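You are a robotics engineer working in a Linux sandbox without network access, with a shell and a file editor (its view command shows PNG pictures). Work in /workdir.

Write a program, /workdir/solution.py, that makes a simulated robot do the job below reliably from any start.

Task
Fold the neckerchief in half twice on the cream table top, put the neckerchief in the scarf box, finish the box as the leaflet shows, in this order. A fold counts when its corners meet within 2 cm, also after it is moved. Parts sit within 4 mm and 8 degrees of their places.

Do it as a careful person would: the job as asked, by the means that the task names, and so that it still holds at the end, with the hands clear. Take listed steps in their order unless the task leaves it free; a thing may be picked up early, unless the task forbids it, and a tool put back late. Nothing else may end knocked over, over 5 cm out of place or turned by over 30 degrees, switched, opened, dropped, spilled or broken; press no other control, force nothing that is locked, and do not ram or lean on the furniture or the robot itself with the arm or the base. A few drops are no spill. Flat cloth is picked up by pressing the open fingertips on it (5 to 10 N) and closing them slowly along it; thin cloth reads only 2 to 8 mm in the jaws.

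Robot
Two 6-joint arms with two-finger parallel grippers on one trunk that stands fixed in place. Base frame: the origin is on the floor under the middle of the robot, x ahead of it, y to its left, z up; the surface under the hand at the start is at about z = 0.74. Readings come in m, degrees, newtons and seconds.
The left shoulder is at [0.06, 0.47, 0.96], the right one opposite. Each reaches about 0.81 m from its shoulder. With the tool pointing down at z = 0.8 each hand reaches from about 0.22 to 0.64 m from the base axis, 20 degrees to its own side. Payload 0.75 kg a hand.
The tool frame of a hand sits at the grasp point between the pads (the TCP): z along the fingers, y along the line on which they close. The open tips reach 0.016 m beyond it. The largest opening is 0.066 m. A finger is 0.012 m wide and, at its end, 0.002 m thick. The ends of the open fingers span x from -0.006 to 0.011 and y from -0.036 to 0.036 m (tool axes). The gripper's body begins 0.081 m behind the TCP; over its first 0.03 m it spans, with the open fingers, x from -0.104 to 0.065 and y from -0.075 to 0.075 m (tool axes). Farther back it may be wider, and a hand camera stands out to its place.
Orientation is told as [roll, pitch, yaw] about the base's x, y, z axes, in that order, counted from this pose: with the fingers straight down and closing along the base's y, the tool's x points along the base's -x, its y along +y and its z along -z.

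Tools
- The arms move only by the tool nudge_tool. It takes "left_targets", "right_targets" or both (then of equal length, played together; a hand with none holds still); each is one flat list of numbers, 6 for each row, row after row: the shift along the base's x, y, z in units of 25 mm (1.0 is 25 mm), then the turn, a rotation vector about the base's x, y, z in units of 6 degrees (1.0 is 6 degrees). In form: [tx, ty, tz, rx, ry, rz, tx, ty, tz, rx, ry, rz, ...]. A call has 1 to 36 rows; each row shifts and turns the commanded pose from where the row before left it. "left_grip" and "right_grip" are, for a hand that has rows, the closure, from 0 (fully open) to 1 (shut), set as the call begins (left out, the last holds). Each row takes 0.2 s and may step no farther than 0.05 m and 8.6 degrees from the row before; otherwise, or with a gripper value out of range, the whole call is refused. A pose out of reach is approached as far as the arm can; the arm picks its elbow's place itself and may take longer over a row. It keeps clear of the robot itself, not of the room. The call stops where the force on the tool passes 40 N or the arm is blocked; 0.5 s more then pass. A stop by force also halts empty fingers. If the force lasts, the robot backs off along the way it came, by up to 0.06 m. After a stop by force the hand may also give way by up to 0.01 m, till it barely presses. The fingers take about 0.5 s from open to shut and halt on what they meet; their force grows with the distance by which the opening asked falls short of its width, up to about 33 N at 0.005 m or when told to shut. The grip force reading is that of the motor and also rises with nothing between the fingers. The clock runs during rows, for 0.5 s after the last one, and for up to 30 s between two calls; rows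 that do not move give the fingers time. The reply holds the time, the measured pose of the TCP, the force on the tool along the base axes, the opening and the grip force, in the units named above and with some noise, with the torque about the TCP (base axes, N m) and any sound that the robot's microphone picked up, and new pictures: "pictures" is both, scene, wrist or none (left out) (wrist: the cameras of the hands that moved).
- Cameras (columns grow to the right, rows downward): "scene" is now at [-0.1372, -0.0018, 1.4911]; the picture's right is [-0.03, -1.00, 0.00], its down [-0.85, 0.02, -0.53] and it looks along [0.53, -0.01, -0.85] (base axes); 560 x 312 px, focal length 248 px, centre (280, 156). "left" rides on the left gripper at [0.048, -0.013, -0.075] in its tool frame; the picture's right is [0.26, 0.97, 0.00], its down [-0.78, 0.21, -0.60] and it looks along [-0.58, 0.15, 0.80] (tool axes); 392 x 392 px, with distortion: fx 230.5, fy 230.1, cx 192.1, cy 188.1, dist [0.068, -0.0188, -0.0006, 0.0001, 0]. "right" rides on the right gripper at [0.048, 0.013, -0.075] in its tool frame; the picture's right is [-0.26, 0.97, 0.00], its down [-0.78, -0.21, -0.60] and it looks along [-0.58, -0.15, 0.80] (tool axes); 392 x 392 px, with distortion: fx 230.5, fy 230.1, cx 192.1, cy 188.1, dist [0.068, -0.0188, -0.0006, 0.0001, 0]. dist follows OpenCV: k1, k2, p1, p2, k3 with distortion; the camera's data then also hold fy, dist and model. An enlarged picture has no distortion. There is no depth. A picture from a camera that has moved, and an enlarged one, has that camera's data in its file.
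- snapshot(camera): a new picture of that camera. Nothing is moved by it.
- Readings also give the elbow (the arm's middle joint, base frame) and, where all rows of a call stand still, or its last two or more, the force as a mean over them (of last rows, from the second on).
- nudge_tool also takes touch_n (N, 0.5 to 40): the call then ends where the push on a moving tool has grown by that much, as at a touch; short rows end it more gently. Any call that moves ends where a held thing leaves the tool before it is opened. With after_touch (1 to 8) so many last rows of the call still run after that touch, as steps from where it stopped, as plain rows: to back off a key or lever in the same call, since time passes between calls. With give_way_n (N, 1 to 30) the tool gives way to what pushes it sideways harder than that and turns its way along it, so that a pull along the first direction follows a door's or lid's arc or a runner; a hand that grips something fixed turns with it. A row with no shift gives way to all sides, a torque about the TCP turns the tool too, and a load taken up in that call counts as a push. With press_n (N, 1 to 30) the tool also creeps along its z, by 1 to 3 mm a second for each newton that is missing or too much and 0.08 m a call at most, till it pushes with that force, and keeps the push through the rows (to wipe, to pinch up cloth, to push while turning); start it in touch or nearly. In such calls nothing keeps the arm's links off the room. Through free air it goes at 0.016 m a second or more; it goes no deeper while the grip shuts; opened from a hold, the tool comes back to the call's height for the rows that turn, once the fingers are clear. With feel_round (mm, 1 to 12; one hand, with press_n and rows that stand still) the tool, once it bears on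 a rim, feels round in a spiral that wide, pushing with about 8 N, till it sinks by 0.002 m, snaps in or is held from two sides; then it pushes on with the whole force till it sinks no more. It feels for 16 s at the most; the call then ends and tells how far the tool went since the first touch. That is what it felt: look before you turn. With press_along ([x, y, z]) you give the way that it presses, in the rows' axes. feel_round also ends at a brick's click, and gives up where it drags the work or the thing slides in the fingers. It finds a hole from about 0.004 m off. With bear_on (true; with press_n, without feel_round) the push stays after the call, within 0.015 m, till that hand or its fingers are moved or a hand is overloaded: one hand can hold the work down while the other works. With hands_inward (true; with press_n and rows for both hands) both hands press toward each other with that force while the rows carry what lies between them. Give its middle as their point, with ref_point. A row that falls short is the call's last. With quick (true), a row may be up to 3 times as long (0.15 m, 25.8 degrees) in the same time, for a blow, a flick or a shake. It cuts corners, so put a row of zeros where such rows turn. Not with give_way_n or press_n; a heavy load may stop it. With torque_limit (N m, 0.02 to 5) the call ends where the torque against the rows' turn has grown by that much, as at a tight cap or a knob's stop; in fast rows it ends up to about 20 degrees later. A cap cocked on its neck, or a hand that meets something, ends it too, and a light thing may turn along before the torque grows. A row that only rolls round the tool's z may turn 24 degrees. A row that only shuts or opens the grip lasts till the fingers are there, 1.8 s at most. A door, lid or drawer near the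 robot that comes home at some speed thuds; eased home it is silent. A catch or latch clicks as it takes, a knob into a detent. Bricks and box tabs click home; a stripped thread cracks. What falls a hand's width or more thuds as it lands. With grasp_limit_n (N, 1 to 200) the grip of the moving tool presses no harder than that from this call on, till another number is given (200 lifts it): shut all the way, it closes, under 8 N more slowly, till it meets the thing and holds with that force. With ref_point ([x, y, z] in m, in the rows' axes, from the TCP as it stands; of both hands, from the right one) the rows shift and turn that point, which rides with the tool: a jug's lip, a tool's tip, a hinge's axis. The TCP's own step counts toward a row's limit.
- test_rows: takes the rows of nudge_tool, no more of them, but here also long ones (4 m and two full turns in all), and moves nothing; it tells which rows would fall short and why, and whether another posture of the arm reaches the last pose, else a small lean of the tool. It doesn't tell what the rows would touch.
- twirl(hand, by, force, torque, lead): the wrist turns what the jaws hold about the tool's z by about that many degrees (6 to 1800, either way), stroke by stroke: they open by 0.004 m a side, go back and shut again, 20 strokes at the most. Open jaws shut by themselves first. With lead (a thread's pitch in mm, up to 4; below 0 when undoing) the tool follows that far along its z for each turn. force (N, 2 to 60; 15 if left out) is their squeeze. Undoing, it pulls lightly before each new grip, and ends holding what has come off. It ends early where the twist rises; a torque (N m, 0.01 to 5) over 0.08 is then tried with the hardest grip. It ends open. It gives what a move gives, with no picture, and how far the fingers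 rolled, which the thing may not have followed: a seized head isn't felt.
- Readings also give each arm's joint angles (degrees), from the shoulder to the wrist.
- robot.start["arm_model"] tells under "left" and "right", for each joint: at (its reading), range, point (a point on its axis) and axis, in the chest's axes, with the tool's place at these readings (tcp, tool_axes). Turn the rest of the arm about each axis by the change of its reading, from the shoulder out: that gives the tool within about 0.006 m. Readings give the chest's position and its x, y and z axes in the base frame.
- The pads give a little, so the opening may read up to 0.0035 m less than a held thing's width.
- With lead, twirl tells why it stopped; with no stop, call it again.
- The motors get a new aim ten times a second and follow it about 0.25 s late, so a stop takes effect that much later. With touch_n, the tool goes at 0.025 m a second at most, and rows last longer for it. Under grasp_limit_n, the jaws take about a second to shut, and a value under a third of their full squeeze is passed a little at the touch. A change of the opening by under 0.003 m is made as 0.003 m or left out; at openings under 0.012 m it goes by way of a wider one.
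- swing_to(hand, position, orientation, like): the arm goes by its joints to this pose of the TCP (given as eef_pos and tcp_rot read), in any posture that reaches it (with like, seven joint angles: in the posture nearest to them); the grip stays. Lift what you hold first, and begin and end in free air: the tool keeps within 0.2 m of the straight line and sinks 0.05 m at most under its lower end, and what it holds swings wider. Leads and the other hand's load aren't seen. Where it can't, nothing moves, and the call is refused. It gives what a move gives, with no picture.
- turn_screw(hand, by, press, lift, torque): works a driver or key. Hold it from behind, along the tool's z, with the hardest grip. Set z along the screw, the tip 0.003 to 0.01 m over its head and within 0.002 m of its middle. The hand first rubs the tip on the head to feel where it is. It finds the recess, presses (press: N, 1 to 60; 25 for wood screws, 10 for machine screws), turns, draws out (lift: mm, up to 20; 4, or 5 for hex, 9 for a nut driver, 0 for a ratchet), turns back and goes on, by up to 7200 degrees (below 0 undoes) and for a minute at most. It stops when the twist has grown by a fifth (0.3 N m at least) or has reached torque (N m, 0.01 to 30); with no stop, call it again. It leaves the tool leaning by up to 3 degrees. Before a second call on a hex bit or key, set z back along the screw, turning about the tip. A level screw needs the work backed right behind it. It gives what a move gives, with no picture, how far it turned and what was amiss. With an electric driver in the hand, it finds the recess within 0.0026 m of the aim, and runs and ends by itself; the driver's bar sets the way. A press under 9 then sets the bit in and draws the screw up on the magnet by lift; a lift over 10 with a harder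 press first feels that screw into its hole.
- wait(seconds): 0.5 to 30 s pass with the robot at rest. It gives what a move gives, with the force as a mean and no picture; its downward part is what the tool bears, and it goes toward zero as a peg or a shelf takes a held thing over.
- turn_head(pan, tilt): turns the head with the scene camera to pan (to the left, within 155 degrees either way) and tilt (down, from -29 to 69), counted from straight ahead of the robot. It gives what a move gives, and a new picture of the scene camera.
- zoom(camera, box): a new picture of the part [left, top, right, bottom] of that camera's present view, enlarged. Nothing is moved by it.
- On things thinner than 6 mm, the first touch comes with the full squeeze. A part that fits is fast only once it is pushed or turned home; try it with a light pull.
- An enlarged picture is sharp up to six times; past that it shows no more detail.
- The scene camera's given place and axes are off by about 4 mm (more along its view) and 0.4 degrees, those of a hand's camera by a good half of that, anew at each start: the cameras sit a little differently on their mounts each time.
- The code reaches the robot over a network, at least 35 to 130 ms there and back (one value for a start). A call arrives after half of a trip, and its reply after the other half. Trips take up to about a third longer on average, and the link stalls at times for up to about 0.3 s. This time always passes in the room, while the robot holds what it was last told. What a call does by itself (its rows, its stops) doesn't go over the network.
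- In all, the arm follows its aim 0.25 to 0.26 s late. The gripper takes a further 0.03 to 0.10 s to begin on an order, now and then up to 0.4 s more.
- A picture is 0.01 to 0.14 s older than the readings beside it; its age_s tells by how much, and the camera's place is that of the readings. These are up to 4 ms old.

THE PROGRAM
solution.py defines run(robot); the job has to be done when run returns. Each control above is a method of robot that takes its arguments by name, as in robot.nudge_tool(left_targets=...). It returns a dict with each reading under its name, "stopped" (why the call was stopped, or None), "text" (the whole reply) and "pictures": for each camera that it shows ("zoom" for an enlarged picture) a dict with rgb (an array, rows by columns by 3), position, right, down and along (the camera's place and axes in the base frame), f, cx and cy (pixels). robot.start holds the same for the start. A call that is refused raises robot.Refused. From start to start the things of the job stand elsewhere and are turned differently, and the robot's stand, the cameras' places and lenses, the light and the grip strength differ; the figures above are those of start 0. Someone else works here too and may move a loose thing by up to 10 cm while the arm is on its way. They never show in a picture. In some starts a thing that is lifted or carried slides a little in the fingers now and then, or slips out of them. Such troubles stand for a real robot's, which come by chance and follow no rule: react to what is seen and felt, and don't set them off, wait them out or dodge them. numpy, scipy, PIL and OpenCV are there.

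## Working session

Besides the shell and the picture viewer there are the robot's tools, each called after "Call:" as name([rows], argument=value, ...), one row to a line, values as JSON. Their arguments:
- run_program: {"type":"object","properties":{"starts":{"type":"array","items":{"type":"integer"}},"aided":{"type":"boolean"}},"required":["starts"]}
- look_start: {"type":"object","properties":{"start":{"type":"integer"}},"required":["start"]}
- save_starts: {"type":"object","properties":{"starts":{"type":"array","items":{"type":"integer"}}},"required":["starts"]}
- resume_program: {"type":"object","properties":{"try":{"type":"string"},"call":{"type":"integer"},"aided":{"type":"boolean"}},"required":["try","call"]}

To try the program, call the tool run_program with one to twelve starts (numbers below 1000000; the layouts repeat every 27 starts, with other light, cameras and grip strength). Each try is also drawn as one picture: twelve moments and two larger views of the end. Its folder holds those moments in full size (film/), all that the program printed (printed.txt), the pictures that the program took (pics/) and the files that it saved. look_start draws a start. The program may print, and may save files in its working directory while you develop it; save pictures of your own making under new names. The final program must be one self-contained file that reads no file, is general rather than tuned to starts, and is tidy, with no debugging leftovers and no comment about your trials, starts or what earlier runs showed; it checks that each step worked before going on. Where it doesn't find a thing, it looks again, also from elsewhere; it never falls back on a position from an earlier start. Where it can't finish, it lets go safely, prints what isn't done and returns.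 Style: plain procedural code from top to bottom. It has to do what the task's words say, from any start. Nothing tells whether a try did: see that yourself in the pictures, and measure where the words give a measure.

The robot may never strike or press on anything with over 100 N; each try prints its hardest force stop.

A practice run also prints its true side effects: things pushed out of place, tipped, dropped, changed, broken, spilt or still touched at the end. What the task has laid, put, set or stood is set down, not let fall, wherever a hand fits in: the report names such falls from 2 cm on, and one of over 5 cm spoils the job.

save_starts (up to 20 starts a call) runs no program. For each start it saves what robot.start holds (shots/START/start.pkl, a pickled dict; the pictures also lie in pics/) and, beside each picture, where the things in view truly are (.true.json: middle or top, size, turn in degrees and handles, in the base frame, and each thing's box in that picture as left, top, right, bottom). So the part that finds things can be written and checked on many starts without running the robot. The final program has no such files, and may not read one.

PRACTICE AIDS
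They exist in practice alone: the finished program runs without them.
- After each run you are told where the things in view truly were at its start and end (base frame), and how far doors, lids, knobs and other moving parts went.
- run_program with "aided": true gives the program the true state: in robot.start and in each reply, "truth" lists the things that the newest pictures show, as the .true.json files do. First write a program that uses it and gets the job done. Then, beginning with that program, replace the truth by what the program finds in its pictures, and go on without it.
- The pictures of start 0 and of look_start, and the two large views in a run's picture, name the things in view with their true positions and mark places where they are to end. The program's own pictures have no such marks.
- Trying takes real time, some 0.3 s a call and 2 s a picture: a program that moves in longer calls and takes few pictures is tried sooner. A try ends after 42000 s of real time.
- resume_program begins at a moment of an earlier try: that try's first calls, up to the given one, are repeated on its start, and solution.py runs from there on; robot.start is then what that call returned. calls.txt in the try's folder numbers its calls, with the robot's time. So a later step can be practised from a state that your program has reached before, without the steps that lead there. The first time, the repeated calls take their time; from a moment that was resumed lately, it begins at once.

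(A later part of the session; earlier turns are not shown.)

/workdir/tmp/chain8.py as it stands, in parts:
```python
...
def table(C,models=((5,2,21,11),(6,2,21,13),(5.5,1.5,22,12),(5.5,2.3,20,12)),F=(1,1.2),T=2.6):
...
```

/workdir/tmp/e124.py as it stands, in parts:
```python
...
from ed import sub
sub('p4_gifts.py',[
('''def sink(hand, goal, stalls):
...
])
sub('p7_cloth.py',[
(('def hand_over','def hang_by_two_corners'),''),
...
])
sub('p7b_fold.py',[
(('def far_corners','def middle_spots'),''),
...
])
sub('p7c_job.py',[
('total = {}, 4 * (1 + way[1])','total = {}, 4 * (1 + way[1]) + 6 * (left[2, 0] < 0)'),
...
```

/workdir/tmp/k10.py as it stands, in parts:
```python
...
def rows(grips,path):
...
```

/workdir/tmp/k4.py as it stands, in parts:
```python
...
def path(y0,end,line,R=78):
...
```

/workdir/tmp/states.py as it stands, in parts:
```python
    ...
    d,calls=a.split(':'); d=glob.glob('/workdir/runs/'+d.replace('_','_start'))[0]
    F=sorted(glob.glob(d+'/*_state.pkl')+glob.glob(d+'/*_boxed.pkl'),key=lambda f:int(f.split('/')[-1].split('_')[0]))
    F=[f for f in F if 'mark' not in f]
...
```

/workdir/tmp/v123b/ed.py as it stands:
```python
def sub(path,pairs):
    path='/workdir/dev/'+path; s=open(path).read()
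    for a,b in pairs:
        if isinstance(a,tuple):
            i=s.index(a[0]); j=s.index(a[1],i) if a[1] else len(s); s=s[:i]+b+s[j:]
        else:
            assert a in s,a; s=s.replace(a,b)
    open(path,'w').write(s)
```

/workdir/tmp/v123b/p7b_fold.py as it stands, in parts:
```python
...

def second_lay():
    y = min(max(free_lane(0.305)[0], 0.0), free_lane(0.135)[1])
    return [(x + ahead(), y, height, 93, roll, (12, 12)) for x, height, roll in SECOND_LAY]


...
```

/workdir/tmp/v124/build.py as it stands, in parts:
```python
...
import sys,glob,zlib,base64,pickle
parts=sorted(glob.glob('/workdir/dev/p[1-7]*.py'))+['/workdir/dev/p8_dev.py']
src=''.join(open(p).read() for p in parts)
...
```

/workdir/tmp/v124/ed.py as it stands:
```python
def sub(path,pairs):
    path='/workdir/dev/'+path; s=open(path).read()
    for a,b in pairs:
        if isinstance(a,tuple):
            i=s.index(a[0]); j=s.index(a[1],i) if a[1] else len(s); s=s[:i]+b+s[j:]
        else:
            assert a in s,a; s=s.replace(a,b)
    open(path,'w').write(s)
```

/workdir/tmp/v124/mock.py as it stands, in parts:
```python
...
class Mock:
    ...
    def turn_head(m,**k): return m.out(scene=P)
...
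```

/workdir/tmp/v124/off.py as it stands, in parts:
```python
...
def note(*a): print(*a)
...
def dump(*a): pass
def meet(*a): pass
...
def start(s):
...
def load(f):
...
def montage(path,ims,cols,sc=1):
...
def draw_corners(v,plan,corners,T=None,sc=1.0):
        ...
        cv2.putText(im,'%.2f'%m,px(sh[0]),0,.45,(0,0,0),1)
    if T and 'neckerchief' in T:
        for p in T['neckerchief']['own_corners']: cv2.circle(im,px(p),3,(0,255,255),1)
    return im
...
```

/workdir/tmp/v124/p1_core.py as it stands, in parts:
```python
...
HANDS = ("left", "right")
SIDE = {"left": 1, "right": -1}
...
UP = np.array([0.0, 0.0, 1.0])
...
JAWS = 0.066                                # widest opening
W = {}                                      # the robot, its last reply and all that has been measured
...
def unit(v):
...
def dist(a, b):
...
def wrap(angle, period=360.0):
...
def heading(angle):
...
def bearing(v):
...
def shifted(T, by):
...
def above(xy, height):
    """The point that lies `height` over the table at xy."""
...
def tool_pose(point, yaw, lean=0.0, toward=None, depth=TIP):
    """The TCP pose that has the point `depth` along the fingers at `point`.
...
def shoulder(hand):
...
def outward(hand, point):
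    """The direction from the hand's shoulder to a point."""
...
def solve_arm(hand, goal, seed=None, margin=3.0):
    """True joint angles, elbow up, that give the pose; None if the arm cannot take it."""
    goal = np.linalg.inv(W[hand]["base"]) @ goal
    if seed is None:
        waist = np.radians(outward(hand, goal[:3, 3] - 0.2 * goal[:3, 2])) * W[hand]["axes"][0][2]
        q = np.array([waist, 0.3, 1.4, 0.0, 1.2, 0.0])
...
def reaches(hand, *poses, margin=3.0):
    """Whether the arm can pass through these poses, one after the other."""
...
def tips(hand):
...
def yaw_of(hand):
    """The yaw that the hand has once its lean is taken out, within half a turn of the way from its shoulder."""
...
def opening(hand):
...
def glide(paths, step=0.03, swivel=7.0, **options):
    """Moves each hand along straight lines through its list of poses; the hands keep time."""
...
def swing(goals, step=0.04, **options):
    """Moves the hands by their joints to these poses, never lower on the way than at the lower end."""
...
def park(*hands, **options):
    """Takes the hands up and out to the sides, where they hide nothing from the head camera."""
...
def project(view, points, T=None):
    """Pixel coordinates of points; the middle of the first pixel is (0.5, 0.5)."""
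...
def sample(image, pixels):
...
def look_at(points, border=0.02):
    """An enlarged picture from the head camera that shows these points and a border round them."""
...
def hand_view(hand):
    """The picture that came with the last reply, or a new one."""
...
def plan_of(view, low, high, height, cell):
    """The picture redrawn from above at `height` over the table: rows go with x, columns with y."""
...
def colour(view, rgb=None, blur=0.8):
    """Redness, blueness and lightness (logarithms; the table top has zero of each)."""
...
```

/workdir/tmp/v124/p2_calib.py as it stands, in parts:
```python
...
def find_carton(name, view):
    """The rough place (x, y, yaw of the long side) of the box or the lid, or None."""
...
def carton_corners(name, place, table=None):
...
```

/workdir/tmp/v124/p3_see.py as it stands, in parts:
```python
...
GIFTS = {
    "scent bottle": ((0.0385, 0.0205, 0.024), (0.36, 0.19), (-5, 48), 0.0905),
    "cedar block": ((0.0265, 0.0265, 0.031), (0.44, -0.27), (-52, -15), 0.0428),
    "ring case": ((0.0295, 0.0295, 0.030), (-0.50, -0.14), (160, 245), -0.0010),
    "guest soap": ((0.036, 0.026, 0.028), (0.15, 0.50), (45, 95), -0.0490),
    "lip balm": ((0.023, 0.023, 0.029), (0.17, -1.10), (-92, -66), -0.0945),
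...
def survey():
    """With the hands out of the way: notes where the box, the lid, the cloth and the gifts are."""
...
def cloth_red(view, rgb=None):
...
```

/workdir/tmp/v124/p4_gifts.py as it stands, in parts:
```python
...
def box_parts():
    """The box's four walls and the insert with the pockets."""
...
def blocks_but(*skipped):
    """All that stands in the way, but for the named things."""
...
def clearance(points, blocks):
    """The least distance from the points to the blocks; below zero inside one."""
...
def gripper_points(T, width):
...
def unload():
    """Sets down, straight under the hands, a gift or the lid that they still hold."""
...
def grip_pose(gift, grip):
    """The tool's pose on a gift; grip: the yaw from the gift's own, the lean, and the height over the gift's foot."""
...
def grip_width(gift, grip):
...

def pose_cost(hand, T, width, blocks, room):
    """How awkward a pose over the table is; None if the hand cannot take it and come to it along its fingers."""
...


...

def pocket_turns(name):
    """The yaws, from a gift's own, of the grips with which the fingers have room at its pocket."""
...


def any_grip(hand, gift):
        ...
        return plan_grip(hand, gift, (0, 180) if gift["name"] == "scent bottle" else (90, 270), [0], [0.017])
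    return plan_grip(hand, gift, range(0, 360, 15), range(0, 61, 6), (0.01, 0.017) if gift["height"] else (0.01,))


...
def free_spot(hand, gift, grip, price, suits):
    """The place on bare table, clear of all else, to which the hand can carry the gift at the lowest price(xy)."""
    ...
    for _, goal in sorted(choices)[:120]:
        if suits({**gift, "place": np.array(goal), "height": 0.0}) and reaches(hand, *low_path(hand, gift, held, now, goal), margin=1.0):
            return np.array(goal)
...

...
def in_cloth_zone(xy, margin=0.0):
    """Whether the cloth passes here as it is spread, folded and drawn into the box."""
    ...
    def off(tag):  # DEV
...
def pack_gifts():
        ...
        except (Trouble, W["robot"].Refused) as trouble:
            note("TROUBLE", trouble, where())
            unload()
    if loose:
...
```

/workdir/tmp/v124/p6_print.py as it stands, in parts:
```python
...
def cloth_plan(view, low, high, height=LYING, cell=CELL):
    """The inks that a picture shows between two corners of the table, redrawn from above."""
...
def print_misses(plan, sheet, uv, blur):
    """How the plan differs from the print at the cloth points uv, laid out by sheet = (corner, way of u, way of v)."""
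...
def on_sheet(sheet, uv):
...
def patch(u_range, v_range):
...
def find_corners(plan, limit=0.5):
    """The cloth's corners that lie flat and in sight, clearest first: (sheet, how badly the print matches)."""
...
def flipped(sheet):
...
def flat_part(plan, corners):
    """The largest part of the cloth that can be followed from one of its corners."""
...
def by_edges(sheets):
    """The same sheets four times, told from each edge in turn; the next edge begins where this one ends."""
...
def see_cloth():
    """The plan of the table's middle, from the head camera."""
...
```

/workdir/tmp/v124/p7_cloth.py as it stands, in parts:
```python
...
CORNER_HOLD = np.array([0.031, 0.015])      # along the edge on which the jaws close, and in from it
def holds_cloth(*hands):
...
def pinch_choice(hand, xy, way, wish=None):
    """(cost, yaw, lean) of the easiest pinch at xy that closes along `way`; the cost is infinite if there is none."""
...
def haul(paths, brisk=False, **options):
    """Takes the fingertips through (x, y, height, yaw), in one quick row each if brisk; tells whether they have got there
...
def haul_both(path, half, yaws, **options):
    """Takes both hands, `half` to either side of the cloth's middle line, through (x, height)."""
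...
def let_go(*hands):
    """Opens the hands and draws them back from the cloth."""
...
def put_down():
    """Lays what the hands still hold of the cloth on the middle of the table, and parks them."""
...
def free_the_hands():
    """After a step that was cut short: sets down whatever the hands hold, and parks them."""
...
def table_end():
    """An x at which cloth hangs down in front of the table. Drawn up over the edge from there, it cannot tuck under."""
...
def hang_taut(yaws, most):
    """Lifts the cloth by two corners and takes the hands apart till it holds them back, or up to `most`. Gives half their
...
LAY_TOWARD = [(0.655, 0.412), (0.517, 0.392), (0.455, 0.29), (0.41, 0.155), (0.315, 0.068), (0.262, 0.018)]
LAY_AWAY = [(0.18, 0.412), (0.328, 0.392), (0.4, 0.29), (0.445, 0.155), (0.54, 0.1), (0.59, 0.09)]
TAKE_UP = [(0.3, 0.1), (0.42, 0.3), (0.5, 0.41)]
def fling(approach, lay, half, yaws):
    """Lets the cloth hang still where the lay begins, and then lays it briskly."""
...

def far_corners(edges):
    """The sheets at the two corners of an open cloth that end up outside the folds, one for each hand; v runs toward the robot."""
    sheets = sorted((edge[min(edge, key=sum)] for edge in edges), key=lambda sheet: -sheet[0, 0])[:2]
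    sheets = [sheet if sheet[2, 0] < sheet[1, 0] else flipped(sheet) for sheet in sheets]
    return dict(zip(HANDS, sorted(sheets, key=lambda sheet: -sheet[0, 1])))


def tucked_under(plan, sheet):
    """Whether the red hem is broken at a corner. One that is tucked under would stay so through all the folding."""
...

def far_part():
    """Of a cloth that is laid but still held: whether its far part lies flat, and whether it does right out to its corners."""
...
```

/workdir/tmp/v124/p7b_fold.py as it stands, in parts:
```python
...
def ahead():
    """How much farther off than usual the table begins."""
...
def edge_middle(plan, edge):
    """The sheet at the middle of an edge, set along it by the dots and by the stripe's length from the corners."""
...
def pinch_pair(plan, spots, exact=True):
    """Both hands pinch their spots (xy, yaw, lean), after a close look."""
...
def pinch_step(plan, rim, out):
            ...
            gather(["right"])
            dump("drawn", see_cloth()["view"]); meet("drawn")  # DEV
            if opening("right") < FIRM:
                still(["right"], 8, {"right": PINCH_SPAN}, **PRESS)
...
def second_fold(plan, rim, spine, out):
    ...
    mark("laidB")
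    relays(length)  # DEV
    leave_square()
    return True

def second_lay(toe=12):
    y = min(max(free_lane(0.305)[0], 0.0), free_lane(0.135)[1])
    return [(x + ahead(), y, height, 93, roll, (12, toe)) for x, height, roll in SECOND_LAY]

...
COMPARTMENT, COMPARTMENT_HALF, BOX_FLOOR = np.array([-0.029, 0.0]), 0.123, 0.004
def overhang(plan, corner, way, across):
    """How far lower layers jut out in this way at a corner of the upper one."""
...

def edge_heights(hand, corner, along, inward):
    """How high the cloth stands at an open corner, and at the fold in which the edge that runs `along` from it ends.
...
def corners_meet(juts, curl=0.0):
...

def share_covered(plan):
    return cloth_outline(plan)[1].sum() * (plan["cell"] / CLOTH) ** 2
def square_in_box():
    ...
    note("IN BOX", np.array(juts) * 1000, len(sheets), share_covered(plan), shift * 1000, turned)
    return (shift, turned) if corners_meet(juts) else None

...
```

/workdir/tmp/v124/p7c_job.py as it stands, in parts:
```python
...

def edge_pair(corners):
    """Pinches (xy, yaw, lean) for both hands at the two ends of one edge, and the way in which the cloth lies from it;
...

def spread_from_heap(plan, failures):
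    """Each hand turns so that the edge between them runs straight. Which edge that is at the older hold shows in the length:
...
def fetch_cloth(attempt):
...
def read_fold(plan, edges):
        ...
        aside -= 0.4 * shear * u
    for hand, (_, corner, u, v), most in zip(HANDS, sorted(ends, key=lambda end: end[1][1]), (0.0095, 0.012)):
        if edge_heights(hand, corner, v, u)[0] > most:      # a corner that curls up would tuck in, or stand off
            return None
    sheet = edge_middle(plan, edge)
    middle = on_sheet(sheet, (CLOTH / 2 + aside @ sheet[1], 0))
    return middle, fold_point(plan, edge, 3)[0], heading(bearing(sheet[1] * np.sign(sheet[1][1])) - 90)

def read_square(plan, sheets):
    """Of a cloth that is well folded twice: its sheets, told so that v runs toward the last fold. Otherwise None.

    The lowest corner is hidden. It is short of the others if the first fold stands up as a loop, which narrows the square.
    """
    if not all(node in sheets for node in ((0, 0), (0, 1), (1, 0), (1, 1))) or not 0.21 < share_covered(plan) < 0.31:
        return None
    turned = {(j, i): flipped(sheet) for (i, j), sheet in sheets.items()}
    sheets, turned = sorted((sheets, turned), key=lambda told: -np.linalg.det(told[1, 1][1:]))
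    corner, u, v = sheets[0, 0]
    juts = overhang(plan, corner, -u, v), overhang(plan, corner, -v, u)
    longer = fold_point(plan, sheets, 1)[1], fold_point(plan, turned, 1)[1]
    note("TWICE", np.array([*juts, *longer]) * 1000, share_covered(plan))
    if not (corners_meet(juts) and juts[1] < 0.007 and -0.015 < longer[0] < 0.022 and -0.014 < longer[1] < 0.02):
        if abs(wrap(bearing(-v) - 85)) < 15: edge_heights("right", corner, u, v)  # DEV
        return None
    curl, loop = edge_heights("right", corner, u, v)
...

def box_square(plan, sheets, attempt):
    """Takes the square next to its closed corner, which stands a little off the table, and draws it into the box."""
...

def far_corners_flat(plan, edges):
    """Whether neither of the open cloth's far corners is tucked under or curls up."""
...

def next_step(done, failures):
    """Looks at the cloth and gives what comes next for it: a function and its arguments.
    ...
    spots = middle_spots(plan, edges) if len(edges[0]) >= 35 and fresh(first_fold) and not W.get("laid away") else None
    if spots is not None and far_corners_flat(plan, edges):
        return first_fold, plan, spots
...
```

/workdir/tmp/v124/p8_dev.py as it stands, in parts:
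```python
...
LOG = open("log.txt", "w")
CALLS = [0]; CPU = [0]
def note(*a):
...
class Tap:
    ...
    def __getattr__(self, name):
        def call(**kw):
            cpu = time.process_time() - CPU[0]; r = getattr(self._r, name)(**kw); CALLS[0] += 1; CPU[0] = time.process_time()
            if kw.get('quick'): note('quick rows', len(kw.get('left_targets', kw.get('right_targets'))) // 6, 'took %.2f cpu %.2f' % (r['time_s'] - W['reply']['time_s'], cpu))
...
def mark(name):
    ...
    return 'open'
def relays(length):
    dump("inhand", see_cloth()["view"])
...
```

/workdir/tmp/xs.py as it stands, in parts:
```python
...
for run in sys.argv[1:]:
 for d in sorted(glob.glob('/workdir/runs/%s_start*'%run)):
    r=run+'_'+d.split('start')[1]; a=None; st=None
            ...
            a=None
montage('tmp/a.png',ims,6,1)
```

```bash
cd /workdir && cat > tmp/e125.py <<'E'
import sys; sys.path.insert(0,'/workdir/dev')
from ed import sub
sub('p7c_job.py',[
(('def edge_pair','def spread_from_heap'),'''def corner_pinch(hand, sheet, wish):
    """(cost, spot) of the best pinch at a corner. Where there is room, it closes along the sheet's first edge."""
    choices = []
    for doubt, (way, farther) in enumerate(((sheet, 0.0), (sheet, 0.01), (flipped(sheet), 0.0))):
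        xy = on_sheet(way, CORNER_HOLD + [farther, 0])
        cost, yaw, lean = pinch_choice(hand, xy, way[1], wish)
        choices.append((cost + 1.5 * doubt, (xy, yaw, lean)))
    return min(choices, key=lambda choice: choice[0])


def edge_pair(corners):
    """Pinches (xy, yaw, lean) for both hands at the two ends of one edge, and the way in which the cloth lies from it;
    None if there are none."""
    ways, best = [way for sheet in corners for way in (sheet, flipped(sheet))], (20.0, None)
    for left, right in ((left, right) for left in ways for right in ways if left[0, 1] > right[0, 1] - 0.12 and left is not right):
        way = right[0] - left[0]
        if 0.3 < np.linalg.norm(way) < 0.41 and left[2] @ right[2] > 0.5 and min(left[1] @ unit(way), -right[1] @ unit(way)) > 0.8:
            ahead_of = wrap(bearing(way) + 90)
            costs, spots = zip(*(corner_pinch(hand, sheet, ahead_of) for hand, sheet in zip(HANDS, (left, right))))
            total = sum(costs) + abs(ahead_of) / 40 + 8 * (left[2] @ heading(ahead_of) < 0)
            best = min(best, (total, (dict(zip(HANDS, spots)), left[2])), key=lambda choice: choice[0])
    return best[1]


def spread_by_edge(plan, spots, inward, turn_round):
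    """Lifts the cloth by two neighbouring corners and lays it out anew."""
    note("EDGE", spots)
    if not pinch_pair(plan, spots, False):
        return False
    left, right = (spots[hand][0] for hand in HANDS)
    ahead_of = wrap(bearing(right - left) + 90)
    yaws = {hand: 90 * round((yaw - ahead_of) / 90) for hand, (_, yaw, _) in spots.items()}
    half = hang_taut(yaws, dist(left, right) + 0.01)
    return half is not None and lay_flat(half, yaws, turn_round or inward @ heading(ahead_of) < 0)


'''),
(('    for hand, (_, corner, u, v), most in zip','    sheet = edge_middle(plan, edge)\n'),''),
(('def read_square','def box_square'),'''def read_square(plan, sheets):
    """Of a cloth that is well folded twice: its sheets, told so that v runs toward the last fold. Otherwise None."""
    if not all(node in sheets for node in ((0, 0), (0, 1), (1, 0), (1, 1))) or not 0.21 < share_covered(plan) < 0.31:
        return None
    turned = {(j, i): flipped(sheet) for (i, j), sheet in sheets.items()}
    sheets, turned = sorted((sheets, turned), key=lambda told: -np.linalg.det(told[1, 1][1:]))
    corner, u, v = sheets[0, 0]
    juts = overhang(plan, corner, -u, v), overhang(plan, corner, -v, u)
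    longer = fold_point(plan, turned, 1)[1]
    note("TWICE", np.array([*juts, fold_point(plan, sheets, 1)[1], longer]) * 1000, share_covered(plan), bearing(-v))
    if not (corners_meet(juts) and -0.014 < longer < 0.02 and abs(wrap(bearing(-v) - 85)) < 60):
        return None
    return sheets if corners_meet(juts, corner_height(corner, u, v)) else None


'''),
(('def far_corners_flat','def next_step'),''),
('''    if spots is not None and far_corners_flat(plan, edges):''','''    if spots is not None and not any(tucked_under(plan, sheet) for sheet in far_corners(edges)):'''),
])
sub('p7_cloth.py',[
(('def far_corners','def tucked_under'),'''def far_corners(edges):
    """The sheets at the two corners of an open cloth that end up outside the folds."""
    return sorted((edge[min(edge, key=sum)] for edge in edges), key=lambda sheet: -sheet[0, 0])[:2]


'''),
(('def far_part',None),'''def far_corner_tucked():
    """Of a cloth that is laid but still held: whether its far part lies flat but for a corner."""
    plan = see_cloth()
    edges = by_edges(flat_part(plan, [sheet for sheet, _ in find_corners(plan, 0.4)]))
    flat = any(sum(j < 2 and sheet[2, 0] < -0.7 for (_, j), sheet in edge.items()) > 12 for edge in edges)
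    dump("laid", plan["view"]); meet("LAID"); note("FAR", len(edges[0]), "".join("-T"[int(tucked_under(plan, sheet))] for sheet in sorted(far_corners(edges), key=lambda s: -s[0, 1])) if flat else "x")  # DEV
    return flat and any(tucked_under(plan, sheet) for sheet in far_corners(edges))


def lay_flat(half, yaws, away=False):
    """Lays out toward the robot the cloth that hangs taut from two corners.

    A far corner that tucks under is bent, and would do so again. The cloth is then laid the other way, to be taken by it next.
    """
    if not away and not fling([], LAY_TOWARD, half, yaws):
        return False
    W["laid away"] = away or far_corner_tucked()
    if W["laid away"]:
        note("AWAY", away)
        if not fling(([] if away else TAKE_UP) + [(0.3, 0.45)], LAY_AWAY, half, yaws):
            return False
        haul_both([(tips("left")[0] - 0.03, 0.06)], half, yaws)
    else:
        note("RELEASE b")
        haul_both([(LAY_TOWARD[-1][0] + ahead(), 0.04)], half, yaws, rest=1)       # lets the corners spread out
    let_go(*HANDS)
    return True
'''),
])
E
python3 tmp/e125.py; grep -B3 -m1 TROUBLE runs/124_start83/log.txt runs/124_start85/log.txt | cut -c1-220; grep -h TWICE runs/12[34]*/log.txt | head -3
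```

```text
runs/124_start83/log.txt-1198 #674 laidX [0.504 0.067 0.742 0.495 0.07  0.741 0.492 0.074 0.754 0.481 0.086 0.743] 0.25
runs/124_start83/log.txt-1198 #674 laidX MEET [(10, 1, 0), (14, 2, 1)] max 30
runs/124_start83/log.txt-1198 #675 RELAY 0.0 4
runs/124_start83/log.txt:1198 #675 TROUBLE the right arm cannot follow its path glide<carry_bar<relays<second_fold<fold_into_box
--
runs/124_start85/log.txt-1130 #618 laidX [0.477 0.038 0.741 0.464 0.053 0.753 0.475 0.046 0.748 0.486 0.057 0.742] 0.24
runs/124_start85/log.txt-1130 #618 laidX MEET [(11, 2, 0), (14, 2, 1)] max 25
runs/124_start85/log.txt-1130 #619 RELAY 0.0 4
runs/124_start85/log.txt:1130 #619 TROUBLE the right arm cannot follow its path glide<carry_bar<relays<second_fold<fold_into_box
855 #446 TWICE [16.084 -4.335 -4.864 20.505] 0.24959894806048652
1342 #802 TWICE [18.797 -2.221  6.825  7.195] 0.2539644970414201
710 #460 TWICE [ 1.78   5.936 -3.435 -2.853] 0.2552268244575937
```

```bash
cd /workdir && sed -n '/^def print_misses/,/^def /p;/^def patch/,/^def /p;/^def cloth_plan/,/^def /p' dev/p6_print.py; cat > tmp/bd.py <<'E'
import sys; sys.path.insert(0,'/workdir/dev')
from off import *
ims=[];rows=[]
for run in sys.argv[1:]:
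 for d in sorted(glob.glob('/workdir/runs/%s_start*'%run)):
  fs=sorted(glob.glob(d+'/*_boxed.pkl'),key=lambda f:int(f.split('/')[-1].split('_')[0]))
  for f in fs:
    view,T=load(f)
    if W['reply']['right_grip_width']<.01 or 'neckerchief' not in T: continue
    plan = cloth_plan(view, W["box"][:2] - [0.2, 0.2], W["box"][:2] + [0.16, 0.22], BOX_FLOOR + 0.003)
    sheets = flat_part(plan, [sheet for sheet, _ in find_corners(plan, 0.5)])
    c=np.array(T['neckerchief']['own_corners']); mx=max(dist(a,b) for a in c for b in c); nb=max(dist(c[i],c[i-1]) for i in range(4))
    if (0,0) not in sheets: print(f[14:],'none',round(mx*1000)); continue
    corner,u,v=sheets[0,0]; juts = overhang(plan, corner, -u, v), overhang(plan, corner, -v, u)
    m=[(print_misses(plan,sheets[0,0],patch((.004,r),(.004,r)),.002)**2).sum() for r in (.03,.05)]
    lo=corner-.06; im=plan_of(view,lo,corner+.06,.007,.0008)[0][::-1,::-1].copy()
    for p,col in [(p,(0,255,255)) for p in c]+[(corner,(0,255,0))]: q=(np.array(p[:2])-lo)/.0008; cv2.circle(im,(int(im.shape[1]-1-q[1]),int(im.shape[0]-1-q[0])),2,col,1)
    cv2.putText(im,'%s %d/%d'%(d[14:].replace('start',''),mx*1000+.5,nb*1000+.5),(2,12),0,.42,(255,255,0),1)
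    rows.append((mx,'%s max %d nb %d juts %s miss %.2f %.2f T%d S%d z%d'%(d[14:].replace('start',''),mx*1000+.5,nb*1000+.5,(np.array(juts)*1000).round(),*m,tucked_under(plan,sheets[0,0]),lower_stripe_shows(plan,corner,u,v),np.ptp(c[:,2])*1000),im))
rows.sort(key=lambda r:r[0])
for r in rows: print(r[1])
montage('tmp/a.png',[r[2] for r in rows],7,1)
E
python3 tmp/bd.py 11[6-9] 12[0-4]
```

```text
def cloth_plan(view, low, high, height=LYING, cell=CELL):
    """The inks that a picture shows between two corners of the table, redrawn from above."""
    fine, seen = plan_of(view, low, np.asarray(high) + 1e-6, height, cell / 2)
    red, blue, light = colour(view, fine, 0.5)
    if view["camera"] != "scene":           # the black fingers hide what is behind them
        seen &= cv2.dilate(((light < -1.1) & (red < 0.3) & (blue < 0.3)).astype(np.uint8), np.ones((5, 5))) == 0
    ink = np.clip((0.8 - red) / 0.6, 0, 1) * np.clip((0.28 - blue) / 0.08, -1, 1)
    rows, columns = np.array(ink.shape) // 2 * 2
    ink, red, seen = (cv2.resize(part[:rows, :columns].astype(np.float32), (columns // 2, rows // 2), interpolation=cv2.INTER_AREA)
                      for part in (ink * seen, cloth_red(view, fine) & seen, seen))
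    return {"ink": ink, "red": red > 0.5, "seen": seen > 0.9, "low": np.asarray(low) + cell / 4, "cell": cell}


def plan_sample(plan, image, points):
def print_misses(plan, sheet, uv, blur):
    """How the plan differs from the print at the cloth points uv, laid out by sheet = (corner, way of u, way of v)."""
    ink, seen = plan_at(plan, on_sheet(sheet, uv), blur)
    due = map_coordinates(soft_print(blur + 0.0003), uv.T * 1000 - 0.5, order=1, mode="nearest")
    return (ink - seen * due) / max(np.linalg.norm(seen * due), 1e-3) + (seen.mean() < 0.4) / np.sqrt(len(uv))


def on_sheet(sheet, uv):
def patch(u_range, v_range):
    return np.mgrid[u_range[0]:u_range[1]:0.0025, v_range[0]:v_range[1]:0.0025].reshape(2, -1).T


def fit_print(plan, sheet, uv, blurs=(0.003, 0.0015)):
124_79 max 4 nb 4 juts [-2. -2.] miss 0.04 0.04 T0 S0 z3
118_52 max 5 nb 5 juts [-2.  5.] miss 0.09 0.05 T0 S0 z3
118_28 max 6 nb 6 juts [2. 5.] miss 0.07 0.04 T0 S0 z4
117_13 max 7 nb 6 juts [-3.  6.] miss 0.07 0.05 T0 S0 z6
119_31 max 8 nb 7 juts [-3.  5.] miss 0.10 0.06 T0 S0 z7
116_2 max 9 nb 7 juts [-2.  3.] miss 0.04 0.03 T0 S0 z4
124_80 max 10 nb 9 juts [ 2. -0.] miss 0.02 0.03 T0 S0 z5
117_22 max 13 nb 13 juts [6. 1.] miss 0.06 0.06 T0 S0 z2
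118_51 max 14 nb 14 juts [ 8. -1.] miss 0.03 0.02 T0 S0 z10
123_73 max 15 nb 15 juts [6. 6.] miss 0.04 0.03 T0 S0 z9
119_45 max 19 nb 17 juts [0. 5.] miss 0.09 0.07 T0 S0 z6
117_4 max 19 nb 19 juts [4. 7.] miss 0.11 0.06 T0 S0 z16
124_67 max 20 nb 20 juts [9. 3.] miss 0.07 0.05 T0 S0 z6
119_50 max 21 nb 18 juts [-3.  3.] miss 0.09 0.04 T0 S0 z2
117_0 max 22 nb 22 juts [11.  2.] miss 0.02 0.02 T0 S0 z6
117_20 max 23 nb 23 juts [-0.  7.] miss 0.11 0.05 T0 S0 z4
118_41 max 24 nb 23 juts [10. -1.] miss 0.10 0.06 T0 S0 z14
119_33 max 24 nb 24 juts [8. 7.] miss 0.08 0.05 T0 S0 z16
119_33 max 25 nb 25 juts [9. 2.] miss 0.08 0.05 T0 S0 z16
118_44 max 29 nb 29 juts [-1. -2.] miss 0.12 0.08 T0 S0 z3
117_10 max 41 nb 30 juts [19.  2.] miss 0.04 0.04 T0 S0 z21
117_6 max 43 nb 43 juts [ 3. -2.] miss 0.28 0.12 T0 S0 z19
```

View /workdir/tmp/a.png

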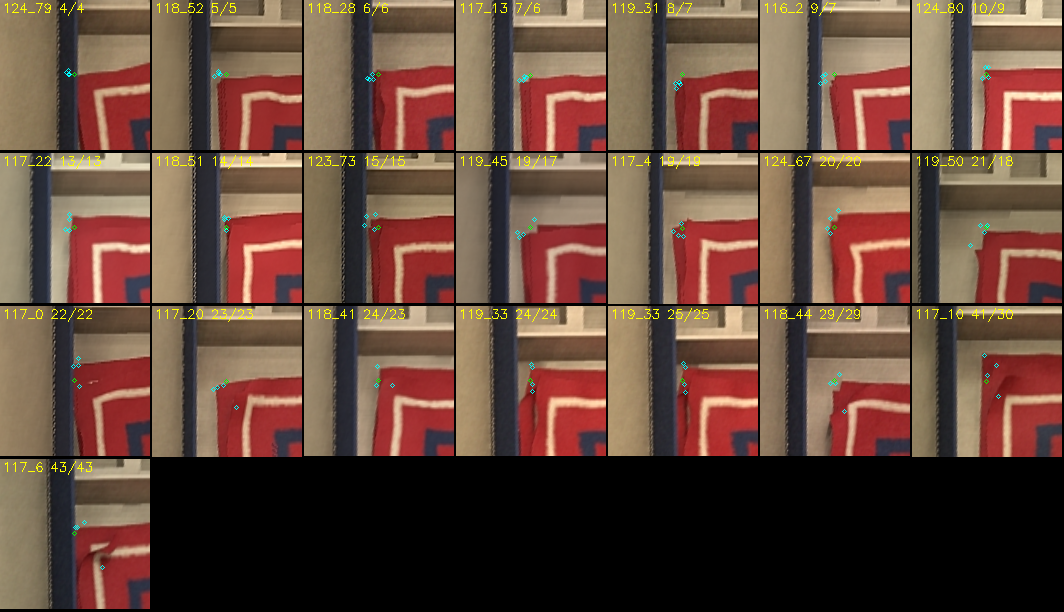

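```bash
cd /workdir && cat > tmp/e125b.py <<'E'
import sys; sys.path.insert(0,'/workdir/dev')
from ed import sub
sub('p7b_fold.py',[
(('def edge_heights','def share_covered'),'''def corner_height(corner, along, inward):
    """How far the square's open corner stands up from the edge that runs `along` from it.

    The right hand's camera looks across the cloth from low down, so that it has that edge against the table.
    """
    way, xy = bearing(-inward) + 7, corner + 0.09 * unit(along) + 0.17 * unit(inward)
    swing({"right": tool_pose(above(xy, 0.12), way, 30)}, grips={"right": JAWS}, quick=True)
    glide({"right": [tool_pose(above(xy, 0.072), way, 55)]}, swivel=4.0, rest=2, pictures="wrist")
    view, steps, heights = hand_view("right"), np.arange(-0.01, 0.12, 0.002), np.arange(0, 0.06, 0.0005)
    points = np.array([above(corner + step * unit(along), -0.01) for step in steps])[:, None] + heights[:, None] * UP
    tops = (heights * (sample((cloth_red(view) & (colour(view)[2] > -0.9)).astype(np.float32), project(view, points)) > 0.5)).max(1)
    dump("low", (view, corner, along, inward))
    note("LOW", np.array([tops[steps < 0.025].max() - np.percentile(tops[steps > 0.04], 25)]) * 1000)
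    park("right")
    return tops[steps < 0.025].max() - np.percentile(tops[steps > 0.04], 25)


def corners_meet(juts, curl=0.0):
    """Whether the corners are close enough, when lower layers jut out so far opposite the first and the last fold, and the
    upper corner stands so high."""
    most = np.interp(W["reply"]["time_s"] / PATIENCE, (0.5, 0.9), (0.0165, 0.021))     # at first, with a margin
    return max(np.linalg.norm(np.r_[np.maximum(np.add(juts, (0.008, 0.002)), 0), 0.6 * curl]), curl + 0.0045) < most


'''),
('    relays(length)  # DEV\n',''),
('def second_lay(toe=12):','def second_lay():'),
('(12, toe)) for x','(12, 12)) for x'),
('''    return (shift, turned) if corners_meet(juts) else None''',
 '''    creased = (print_misses(plan, sheets[0, 0], patch((0.004, 0.03), (0.004, 0.03)), 0.002) ** 2).sum() > 0.2
    return (shift, turned) if corners_meet(juts) and not creased else None'''),
('''            dump("drawn", see_cloth()["view"]); meet("drawn")  # DEV\n''',''),
])
sub('p4_gifts.py',[
(('def pose_cost','def pocket_turns'),'''def pose_cost(hand, T, width, blocks, room, margin=3.0):
    """How awkward a pose over the table is; None if the hand cannot take it and come to it along its fingers."""
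    poses, points = (T, shifted(T, -0.06 * T[:3, 2]), shifted(T, UP * (0.025 + 0.005 * margin))), gripper_points(T, width)
    if points[:, 2].min() < W["table"] or not all(reaches(hand, near, margin=margin) for near in poses):
        return None
    return 0.4 * abs(solve_arm(hand, T, margin=margin)[5]) + 300 * max(room - clearance(points, blocks), 0)


def plan_grip(hand, gift, turns, leans, heights, margin=3.0):
    """The best grip among these turns, leans and heights, with its cost; the grip is None if there is none."""
    place, best = gift["place"], (None, np.inf)
    blocks = np.vstack([blocks_but(gift["name"], "box", *["cloth"] * (gift["height"] > 0)), box_parts()])
    for yaw in turns:
        for height in heights:
            for lean in leans:
                grip = yaw, lean if abs(wrap(place[2] + yaw - outward(hand, place))) < 90 else -lean, height
                cost = pose_cost(hand, grip_pose(gift, grip), grip_width(gift, grip) + 0.02, blocks, 0.006, margin)
                if cost is not None:
                    best = min(best, (grip, cost + lean / 20 + abs(wrap(yaw, 90)) / 10 + 20 * (height - heights[0])), key=lambda choice: choice[1])
                    break
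    return best


'''),
('''    return plan_grip(hand, gift, range(0, 360, 15), range(0, 61, 6), (0.01, 0.017) if gift["height"] else (0.01,))
''','''    grip, cost = plan_grip(hand, gift, range(0, 360, 15), range(0, 61, 6), (0.01, 0.017) if gift["height"] else (0.01,))
    if grip is None:                        # it may stand at the very end of the reach
        grip, cost = plan_grip(hand, gift, range(0, 360, 15), (48, 51, 45, 54, 57), (0.01, 0.016), 0.0)
    return grip, cost
'''),
('goal), margin=1.0):','goal), margin=0.0):'),
('''            note("TROUBLE", trouble, where())
            unload()''','''            note("TROUBLE", trouble, where())
            free_the_hands()'''),
])
E
python3 tmp/e125b.py; cat > tmp/gr2.py <<'E'
import sys,time; sys.path.insert(0,'/workdir/dev')
from off import *
import off
off.note=lambda *a:None
def hop(hand,gift,price):
    grip=any_grip(hand,gift)[0]; goal=None if grip is None else free_spot(hand,gift,grip,price,bool)
    return grip,goal
for s in [0,2,4,7,9,15,17,22,25]:
    v,T=start(s); W['near']=.222; W['far']=.85
    try:
        W['box']=find_carton('box',v); W['lid']=find_carton('lid',v)
    except Exception as e: print(e); break
    W['cloth']=np.zeros((0,2)); W['cloth high']=.01
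    W['gifts']={k:np.array(T[k]['centre'][:2]) for k in GIFTS}
    for k in GIFTS:
        c=W['gifts'][k]
        if min(dist(c,shoulder(h)[:2]) for h in HANDS)<.70: continue
        g=dict(name=k,size=GIFTS[k][0],place=np.r_[c,T[k].get('turn',T[k].get('yaw',0))],height=0,lying=False)
        t=time.time(); hands=sorted(HANDS,key=lambda h:any_grip(h,g)[1]+1.5*(h=='left'))
        for h in hands:
            grip,goal=hop(h,g,lambda xy: np.inf if in_cloth_zone(xy, 0.03) else 3 * dist(xy, g["place"][:2]) + 20 * max(dist(xy, shoulder(h)[:2]) - 0.53, 0))
            if goal is not None: break
        print(s,k,g['place'],h,grip,goal,'%.1fs'%(time.time()-t))
E
python3 tmp/gr2.py; python3 -c "
import json; print([t for t in json.load(open('/workdir/shots/0/pics/000_scene.true.json'))['things'] if t['name']=='ring case'])"
```

```text
[{'name': 'ring case', 'centre': [0.594, 0.254, 0.755], 'size': [0.03, 0.03, 0.03], 'yaw': 81.0, 'tilt': 0, 'foot_top_z': [0.74, 0.77], 'box': [205, 97, 216, 108]}]Traceback (most recent call last):
  File "/workdir/tmp/gr2.py", line 21, in <module>
    grip,goal=hop(h,g,lambda xy: np.inf if in_cloth_zone(xy, 0.03) else 3 * dist(xy, g["place"][:2]) + 20 * max(dist(xy, shoulder(h)[:2]) - 0.53, 0))
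              ~~~^^^^^^^^^^^^^^^^^^^^^^^^^^^^^^^^^^^^^^^^^^^^^^^^^^^^^^^^^^^^^^^^^^^^^^^^^^^^^^^^^^^^^^^^^^^^^^^^^^^^^^^^^^^^^^^^^^^^^^^^^^^^^^^^^^^^
  File "/workdir/tmp/gr2.py", line 6, in hop
    grip=any_grip(hand,gift)[0]; goal=None if grip is None else free_spot(hand,gift,grip,price,bool)
                                                                ~~~~~~~~~^^^^^^^^^^^^^^^^^^^^^^^^^^^
  File "/workdir/dev/p4_gifts.py", line 284, in free_spot
    blocks, y = blocks_but(gift["name"]), table_middle()
                                          ~~~~~~~~~~~~^^
  File "/workdir/dev/p3_see.py", line 91, in table_middle
    return W["middle"]
           ~^^^^^^^^^^
KeyError: 'middle'
```

```bash
cd /workdir && sed -n '/^def table_middle/,/^def gift_patches/p' dev/p3_see.py | head -60; grep -n '"middle"' dev/p*.py | cut -c1-200; sed -i "s/W\['far'\]=.85/W['middle']=0.0/" tmp/gr2.py; python3 tmp/gr2.py
```

```text
def table_middle():
    """The y of the middle of the free part of the table, between the box and the lid."""
    return W["middle"]


def survey():
    """With the hands out of the way: notes where the box, the lid, the cloth and the gifts are."""
    park(*HANDS)
    look()
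    for name in ("lid", "box"):
        place = find_carton(name, W["overview"])
        if place is not None and dist(place[:2], W[name][:2]) > 0.012 and (name == "lid" or dist(W["lid"][:2], W["box"][:2]) > 0.25):
            place = locate_carton(name)[0]
            W[name] = W[name] if place is None else place
    y = table_middle()
    found, cloth = {}, []
    for side in (1, -1):
        view = look_at([above((x, y + side * across), 0.0) for x in (0.22, 0.8) for across in (-0.03, 0.68)])
        for name in GIFTS:
            for score, xy, _ in gift_patches(view, name):
                if 0.17 < xy[0] < 0.85 and abs(xy[1] - y) < 0.72:
                    on_lid = dist(xy, W["lid"][:2]) < 0.2 and clearance([above(xy, 0.0)], carton_blocks("lid")) < 0.01
                    found.setdefault(name, []).append((score + 2 * on_lid + 8 * max(xy[0] - 0.78, 0), tuple(xy)))
        rgb, seen = plan_of(view, (0.2, y - 0.7), (0.8, y + 0.7), 0.01, 0.005)
        cloth.append(seen & cloth_red(view, rgb))
    W["gifts"] = {name: np.array(min(places)[1]) for name, places in found.items() if min(places)[0] < 2.9}
    cover = cv2.resize((cloth[0] | cloth[1]).astype(np.float32), None, fx=0.25, fy=0.25, interpolation=cv2.INTER_AREA)
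    W["cloth"] = np.argwhere(cover > 0.2) * 0.02 + [0.208, y - 0.692]


def cloth_red(view, rgb=None):
    red, blue, _ = colour(view, rgb, 0.6)
    return (red > 0.58) & (blue > -0.08)


def support(view, pixels):
    """The height of what a gift seen at these pixels stands on (the lid, the box's insert or floor, the table), and its xy."""
    for name, height, start in (("lid", LID_HIGH, -1.0), ("box", POCKET_TOP, POCKET_ROW - 0.029), ("box", 0.011, -1.0)):
        xy = on_level(view, pixels.mean(0), height + 0.014)[:2]
        local = apply(np.linalg.inv(flat_frame(W[name])), [*xy, 0])[:2]
        if local[0] > start and (abs(local) < SHAPES[name][0, :2]).all():
            return height, xy
    return 0.0, on_level(view, pixels.mean(0), 0.014)[:2]


def stances(name):
    """The gift's size and its own frame (z toward its top): as it stands, as it lies with its top along x, and upside down."""
    length, width, high = GIFTS[name][0]
    on_side = (high, length, width), frame([-high / 2, 0, width / 2], [[0, 0, 1], [1, 0, 0], [0, 1, 0]])
    on_end = (high, width, length), frame([-high / 2, 0, length / 2], [[0, 0, 1], [0, 1, 0], [-1, 0, 0]])
    on_top = (length, width, high), frame([0, 0, high], FINGERS_DOWN)
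    return [((length, width, high), np.eye(4)), on_side] + [on_end] * (length != width) + [on_top] * (name in SEAMS)


def top_shows(view, name, own):
    """How clearly the cap, or the seam under the gift's lid, shows where it is due for this frame of the gift: 0 to 1."""
    (length, width, _), (red, blue, light) = GIFTS[name][0], view["colour"]
    if name == "scent bottle":
        return float(np.mean(sample(blue, project(view, apply(own, block(0.006, 0.006, 0.028, 0.032)))) < -0.3))
    if name not in SEAMS:
dev/p2_calib.py:172:    W["middle"] = W["box"][1] + 0.385
dev/p2_calib.py:175:    red, blue, light = colour(view, plan_of(view, (0.2, W["middle"] - 0.2), (0.3, W["middle"] + 0.3), 0.0, 0.004)[0])
dev/p3_see.py:91:    return W["middle"]
dev/p7b_fold.py:24:    note("middle", np.array(shifts) * 1000)
0 scent bottle [  0.715   0.154 -11.   ] left (0, 54, 0.01) [ 0.62  0.34 45.  ] 15.1s
2 lip balm [ 0.628  0.02  34.   ] left (270, 54, 0.01) [ 0.62  0.54 45.  ] 12.8s
4 cedar block [0.743 0.293 9.   ] left (0, 42, 0.01) [ 0.62  0.6  45.  ] 8.4s
7 cedar block [   0.718    0.218 -161.   ] left (165, 42, 0.01) [  0.6   0.4 225. ] 10.5s
9 lip balm [ 0.663 -0.075 88.   ] right (285, 54, 0.01) [ 0.6  -0.48  0.  ] 10.1s
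15 ring case [  0.766   0.46  128.   ] left (255, 42, 0.01) [  0.62   0.6  135.  ] 9.6s
15 lip balm [  0.639   0.057 124.   ] left (180, 48, 0.01) [  0.62   0.6  135.  ] 9.8s
17 scent bottle [   0.715    0.207 -152.   ] left (105, 48, 0.01) [  0.56   0.6  225.  ] 10.5s
22 lip balm [   0.631   -0.02  -118.   ] right (165, 48, 0.01) [  0.6   -0.46 270.  ] 14.0s
25 scent bottle [   0.764    0.436 -129.   ] left (105, 42, 0.01) [  0.6   0.6 225. ] 17.3s
25 ring case [  0.65   -0.031 142.   ] right (270, 48, 0.016) [  0.6   -0.46 180.  ] 23.6s
```

```bash
cd /workdir && sed -n '/^def load_arms/,/^def outward/p' dev/p1_core.py; python3 - <<'E'
import sys; sys.path.insert(0,'/workdir/dev')
from off import *
start(0); print({k:v for k,v in W['right'].items() if k in('points','axes','tool','at')})
E
```

```text
def load_arms(start):
    chest = np.array(start["chest position"])
    for hand in HANDS:
        model = start["arm_model"][hand]
        W[hand] = {
            "at": np.radians(model["at"])[JOINTS],
            "range": np.radians(model["range"])[JOINTS],
            "axes": np.array([unit(model["axis"][j]) for j in JOINTS]),
            "points": np.array(model["point"])[JOINTS] + chest,
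            "tool": frame(model["tcp"] + chest, Rotation.from_matrix(np.array(model["tool_axes"]).T).as_matrix()),
            "offsets": np.zeros(6),         # true joint angles minus their readings
            "base": np.eye(4),              # true place of the whole arm, from its given one
            "mount": np.eye(4),             # true place of the hand's camera, from its given one
        }


def chain(hand, q):
    """The tool pose at the joint angles q, with each joint's axis and a point on it."""
    arm, T, axes, points = W[hand], np.eye(4), [], []
    for axis, point, angle in zip(arm["axes"], arm["points"], q - arm["at"]):
        axes.append(T[:3, :3] @ axis)
        points.append(apply(T, point))
        R = turn(axis * angle)
        T = T @ frame(point - R @ point, R)
    return T @ arm["tool"], np.array(axes), np.array(points)


def shoulder(hand):
    return W[hand]["points"][1]


def outward(hand, point):
{'at': array([0.873, 0.107, 1.374, 0.001, 1.682, 0.868]), 'axes': array([[ 0.   ,  0.   ,  1.   ],
       [-0.766,  0.642,  0.   ],
       [-0.766,  0.642,  0.   ],
       [ 0.64 ,  0.763,  0.09 ],
       [-0.766,  0.642,  0.001],
       [-0.014, -0.015, -1.   ]]), 'points': array([[ 0.06 , -0.47 ,  0.912],
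       [ 0.06 , -0.47 ,  0.96 ],
       [ 0.119, -0.4  ,  1.252],
       [ 0.247, -0.247,  1.27 ],
       [ 0.311, -0.171,  1.279],
       [ 0.309, -0.173,  1.174]]), 'tool': array([[-1.   , -0.005, -0.013,  0.308],
       [-0.005,  1.   , -0.015, -0.174],
       [ 0.013, -0.015, -1.   ,  1.079],
       [ 0.   ,  0.   ,  0.   ,  1.   ]])}
```

```bash
cd /workdir && sed -n 51,57p dev/p1_core.py; python3 - <<'E'
import sys; sys.path.insert(0,'/workdir/dev')
from ed import sub
sub('p1_core.py',[('''    goal = np.linalg.inv(W[hand]["base"]) @ goal
    if seed is None:
''','''    goal, (_, top, elbow, _, wrist, _) = np.linalg.inv(W[hand]["base"]) @ goal, W[hand]["points"]
    if dist(goal[:3, 3] - 0.2 * goal[:3, 2], top) > dist(top, elbow) + dist(elbow, wrist):
        return None
    if seed is None:
''')])
sub('p8_dev.py',[(('def relays',None),'''def drop_cloth():
    """takes the cloth out of the way of the gifts"""
    for k in range(3):
        survey()
        if len(W["cloth"]) < 12: return
        if fetch_cloth(k):
            hand = next(h for h in HANDS if holds_cloth(h) and opening(h) < .015); y = SIDE[hand] * .05; yaw = yaw_of(hand)
            haul({hand: [(.3, y, .56, yaw), (table_end() + .01, y, .56, yaw)]}, rest=5); haul({hand: [(table_end() + .01, y, .17, yaw)]})
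            let_go(hand)
        put_down()
'''),('r = getattr(self._r, name)(**kw); CALLS[0] += 1;','r = getattr(self._r, name)(**kw); CALLS[0] += 1; CPU[1] += cpu;'),('CPU = [0]','CPU = [0, 0]')])
E
cat > dev/m_all.py <<'E'
OPT.update(until=800,box=0)
def run(robot):
    V=[]
    def stage(f,*a):
        try: f(*a); note('DONE',f.__name__,*a,'cpu %.0f'%CPU[1]); return True
        except Exception as e:
            note('EXC',f.__name__,repr(e)[:200],where(),'cpu %.0f'%CPU[1])
            try: free_the_hands()
            except Exception as e: note('EXC2',repr(e)[:200],where())
    if begin(robot) and not stage(calibrate): return
    if not stage(fold_into_box): stage(drop_cloth)
    mark('gifts')
    stage(pack_gifts)
    park(*HANDS); V.append(look_at(carton_corners('box',W['box']),.02)); meet('END'); mark('lid')
    stage(close_box); park(*HANDS)
    dump('x',V)
    if 'MOCK' not in globals(): W['robot'].turn_head(pan=0,tilt=-25)
E
python3 tmp/gr2.py; head -3 dev/m_t.py; sed -n 1,30p dev/mock.py | cut -c1-220
```

```text
def turn(rotvec):
    return cv2.Rodrigues(np.asarray(rotvec, float))[0]


def turn_of(matrix):
    return Rotation.from_matrix(matrix).as_rotvec()

0 scent bottle [  0.715   0.154 -11.   ] left (0, 54, 0.01) [ 0.62  0.34 45.  ] 1.0s
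2 lip balm [ 0.628  0.02  34.   ] left (270, 54, 0.01) [ 0.62  0.54 45.  ] 1.6s
4 cedar block [0.743 0.293 9.   ] left (0, 42, 0.01) [ 0.62  0.6  45.  ] 0.6s
7 cedar block [   0.718    0.218 -161.   ] left (165, 42, 0.01) [  0.6   0.4 225. ] 2.6s
9 lip balm [ 0.663 -0.075 88.   ] right (285, 54, 0.01) [ 0.6  -0.48  0.  ] 2.8s
15 ring case [  0.766   0.46  128.   ] left (255, 42, 0.01) [  0.62   0.6  135.  ] 2.0s
15 lip balm [  0.639   0.057 124.   ] left (180, 48, 0.01) [  0.62   0.6  135.  ] 2.0s
17 scent bottle [   0.715    0.207 -152.   ] left (105, 48, 0.01) [  0.56   0.6  225.  ] 2.9s
22 lip balm [   0.631   -0.02  -118.   ] right (165, 48, 0.01) [  0.6   -0.46 270.  ] 3.1s
25 scent bottle [   0.764    0.436 -129.   ] left (105, 42, 0.01) [  0.6   0.6 225. ] 2.7s
25 ring case [  0.65   -0.031 142.   ] right (270, 48, 0.016) [  0.6   -0.46 180.  ] 3.3s
OPT["relays"]=3
def run(robot):
    begin(robot)
"""dry run: python3 dev/mock.py mark.pkl  (runs solution.py on an ideal kinematic robot; pictures are stale)"""
import sys,os,pickle,glob; import numpy as np
os.makedirs('/workdir/tmp/mock',exist_ok=True); f=os.path.abspath(sys.argv[1]); os.chdir('/workdir/tmp/mock')
G={}; exec(compile(open('/workdir/solution.py').read(),'solution.py','exec'),G); W=G['W']
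s,n=pickle.load(open(f,'rb')); R=G['Rotation']
def pic(v):
    T=v['given']; return dict(rgb=v['rgb'],position=T[:3,3],right=T[:3,0],down=T[:3,1],along=T[:3,2],f=v['f'][0],cx=v['centre'][0],cy=v['centre'][1])
P=pic(s['overview'])
class Mock:
    class Refused(Exception): pass
    def __init__(m): m.start=dict(s['reply'],pictures={}); m.r=m.start
    def out(m,**p): m.r=dict(m.r,stopped=None,text='',truth=None,pictures=p); return m.r
    def snapshot(m,camera): return m.out(**{camera:P})
    def zoom(m,camera,box): return m.out(zoom=P)
    def wait(m,seconds): return m.out()
    def turn_head(m,**k): return m.out(scene=P)
    def swing_to(m,hand,position,orientation,like):
        r=m.r=dict(m.r); r[hand+'_joint angles']=list(like); r[hand+'_eef_pos']=np.array(position); r[hand+'_tcp_rot']=np.array(orientation); return m.out()
    def nudge_tool(m,**k):
        r=m.r=dict(m.r)
        for h in G['HANDS']:
            if h+'_targets' not in k: continue
            rows=np.reshape(k[h+'_targets'],(-1,6)); lim=3 if k.get('quick') else 1
            assert len(rows)<=36 and np.linalg.norm(rows[:,:3],axis=1).max()<=2*lim and np.linalg.norm(rows[:,3:],axis=1).max()<=1.433*lim,('refused',np.abs(rows).max(0))
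            q=G['read_joints'](h,r); T=G['chain'](h,q)[0]; T[:3,3]=T[:3,3]; d=np.array(r[h+'_eef_pos'])-T[:3,3]; qs=[q]
            for row in rows:
                T=G['frame'](T[:3,3]+row[:3]*.025,G['turn'](np.radians(6*row[3:]))@T[:3,:3])
                for j in (0,):
                    q2=G['solve_arm'](h,W[h]['base']@T,q,-5)
                if q2 is None: print('MOCK short row',h,T[:3,3]); break
```

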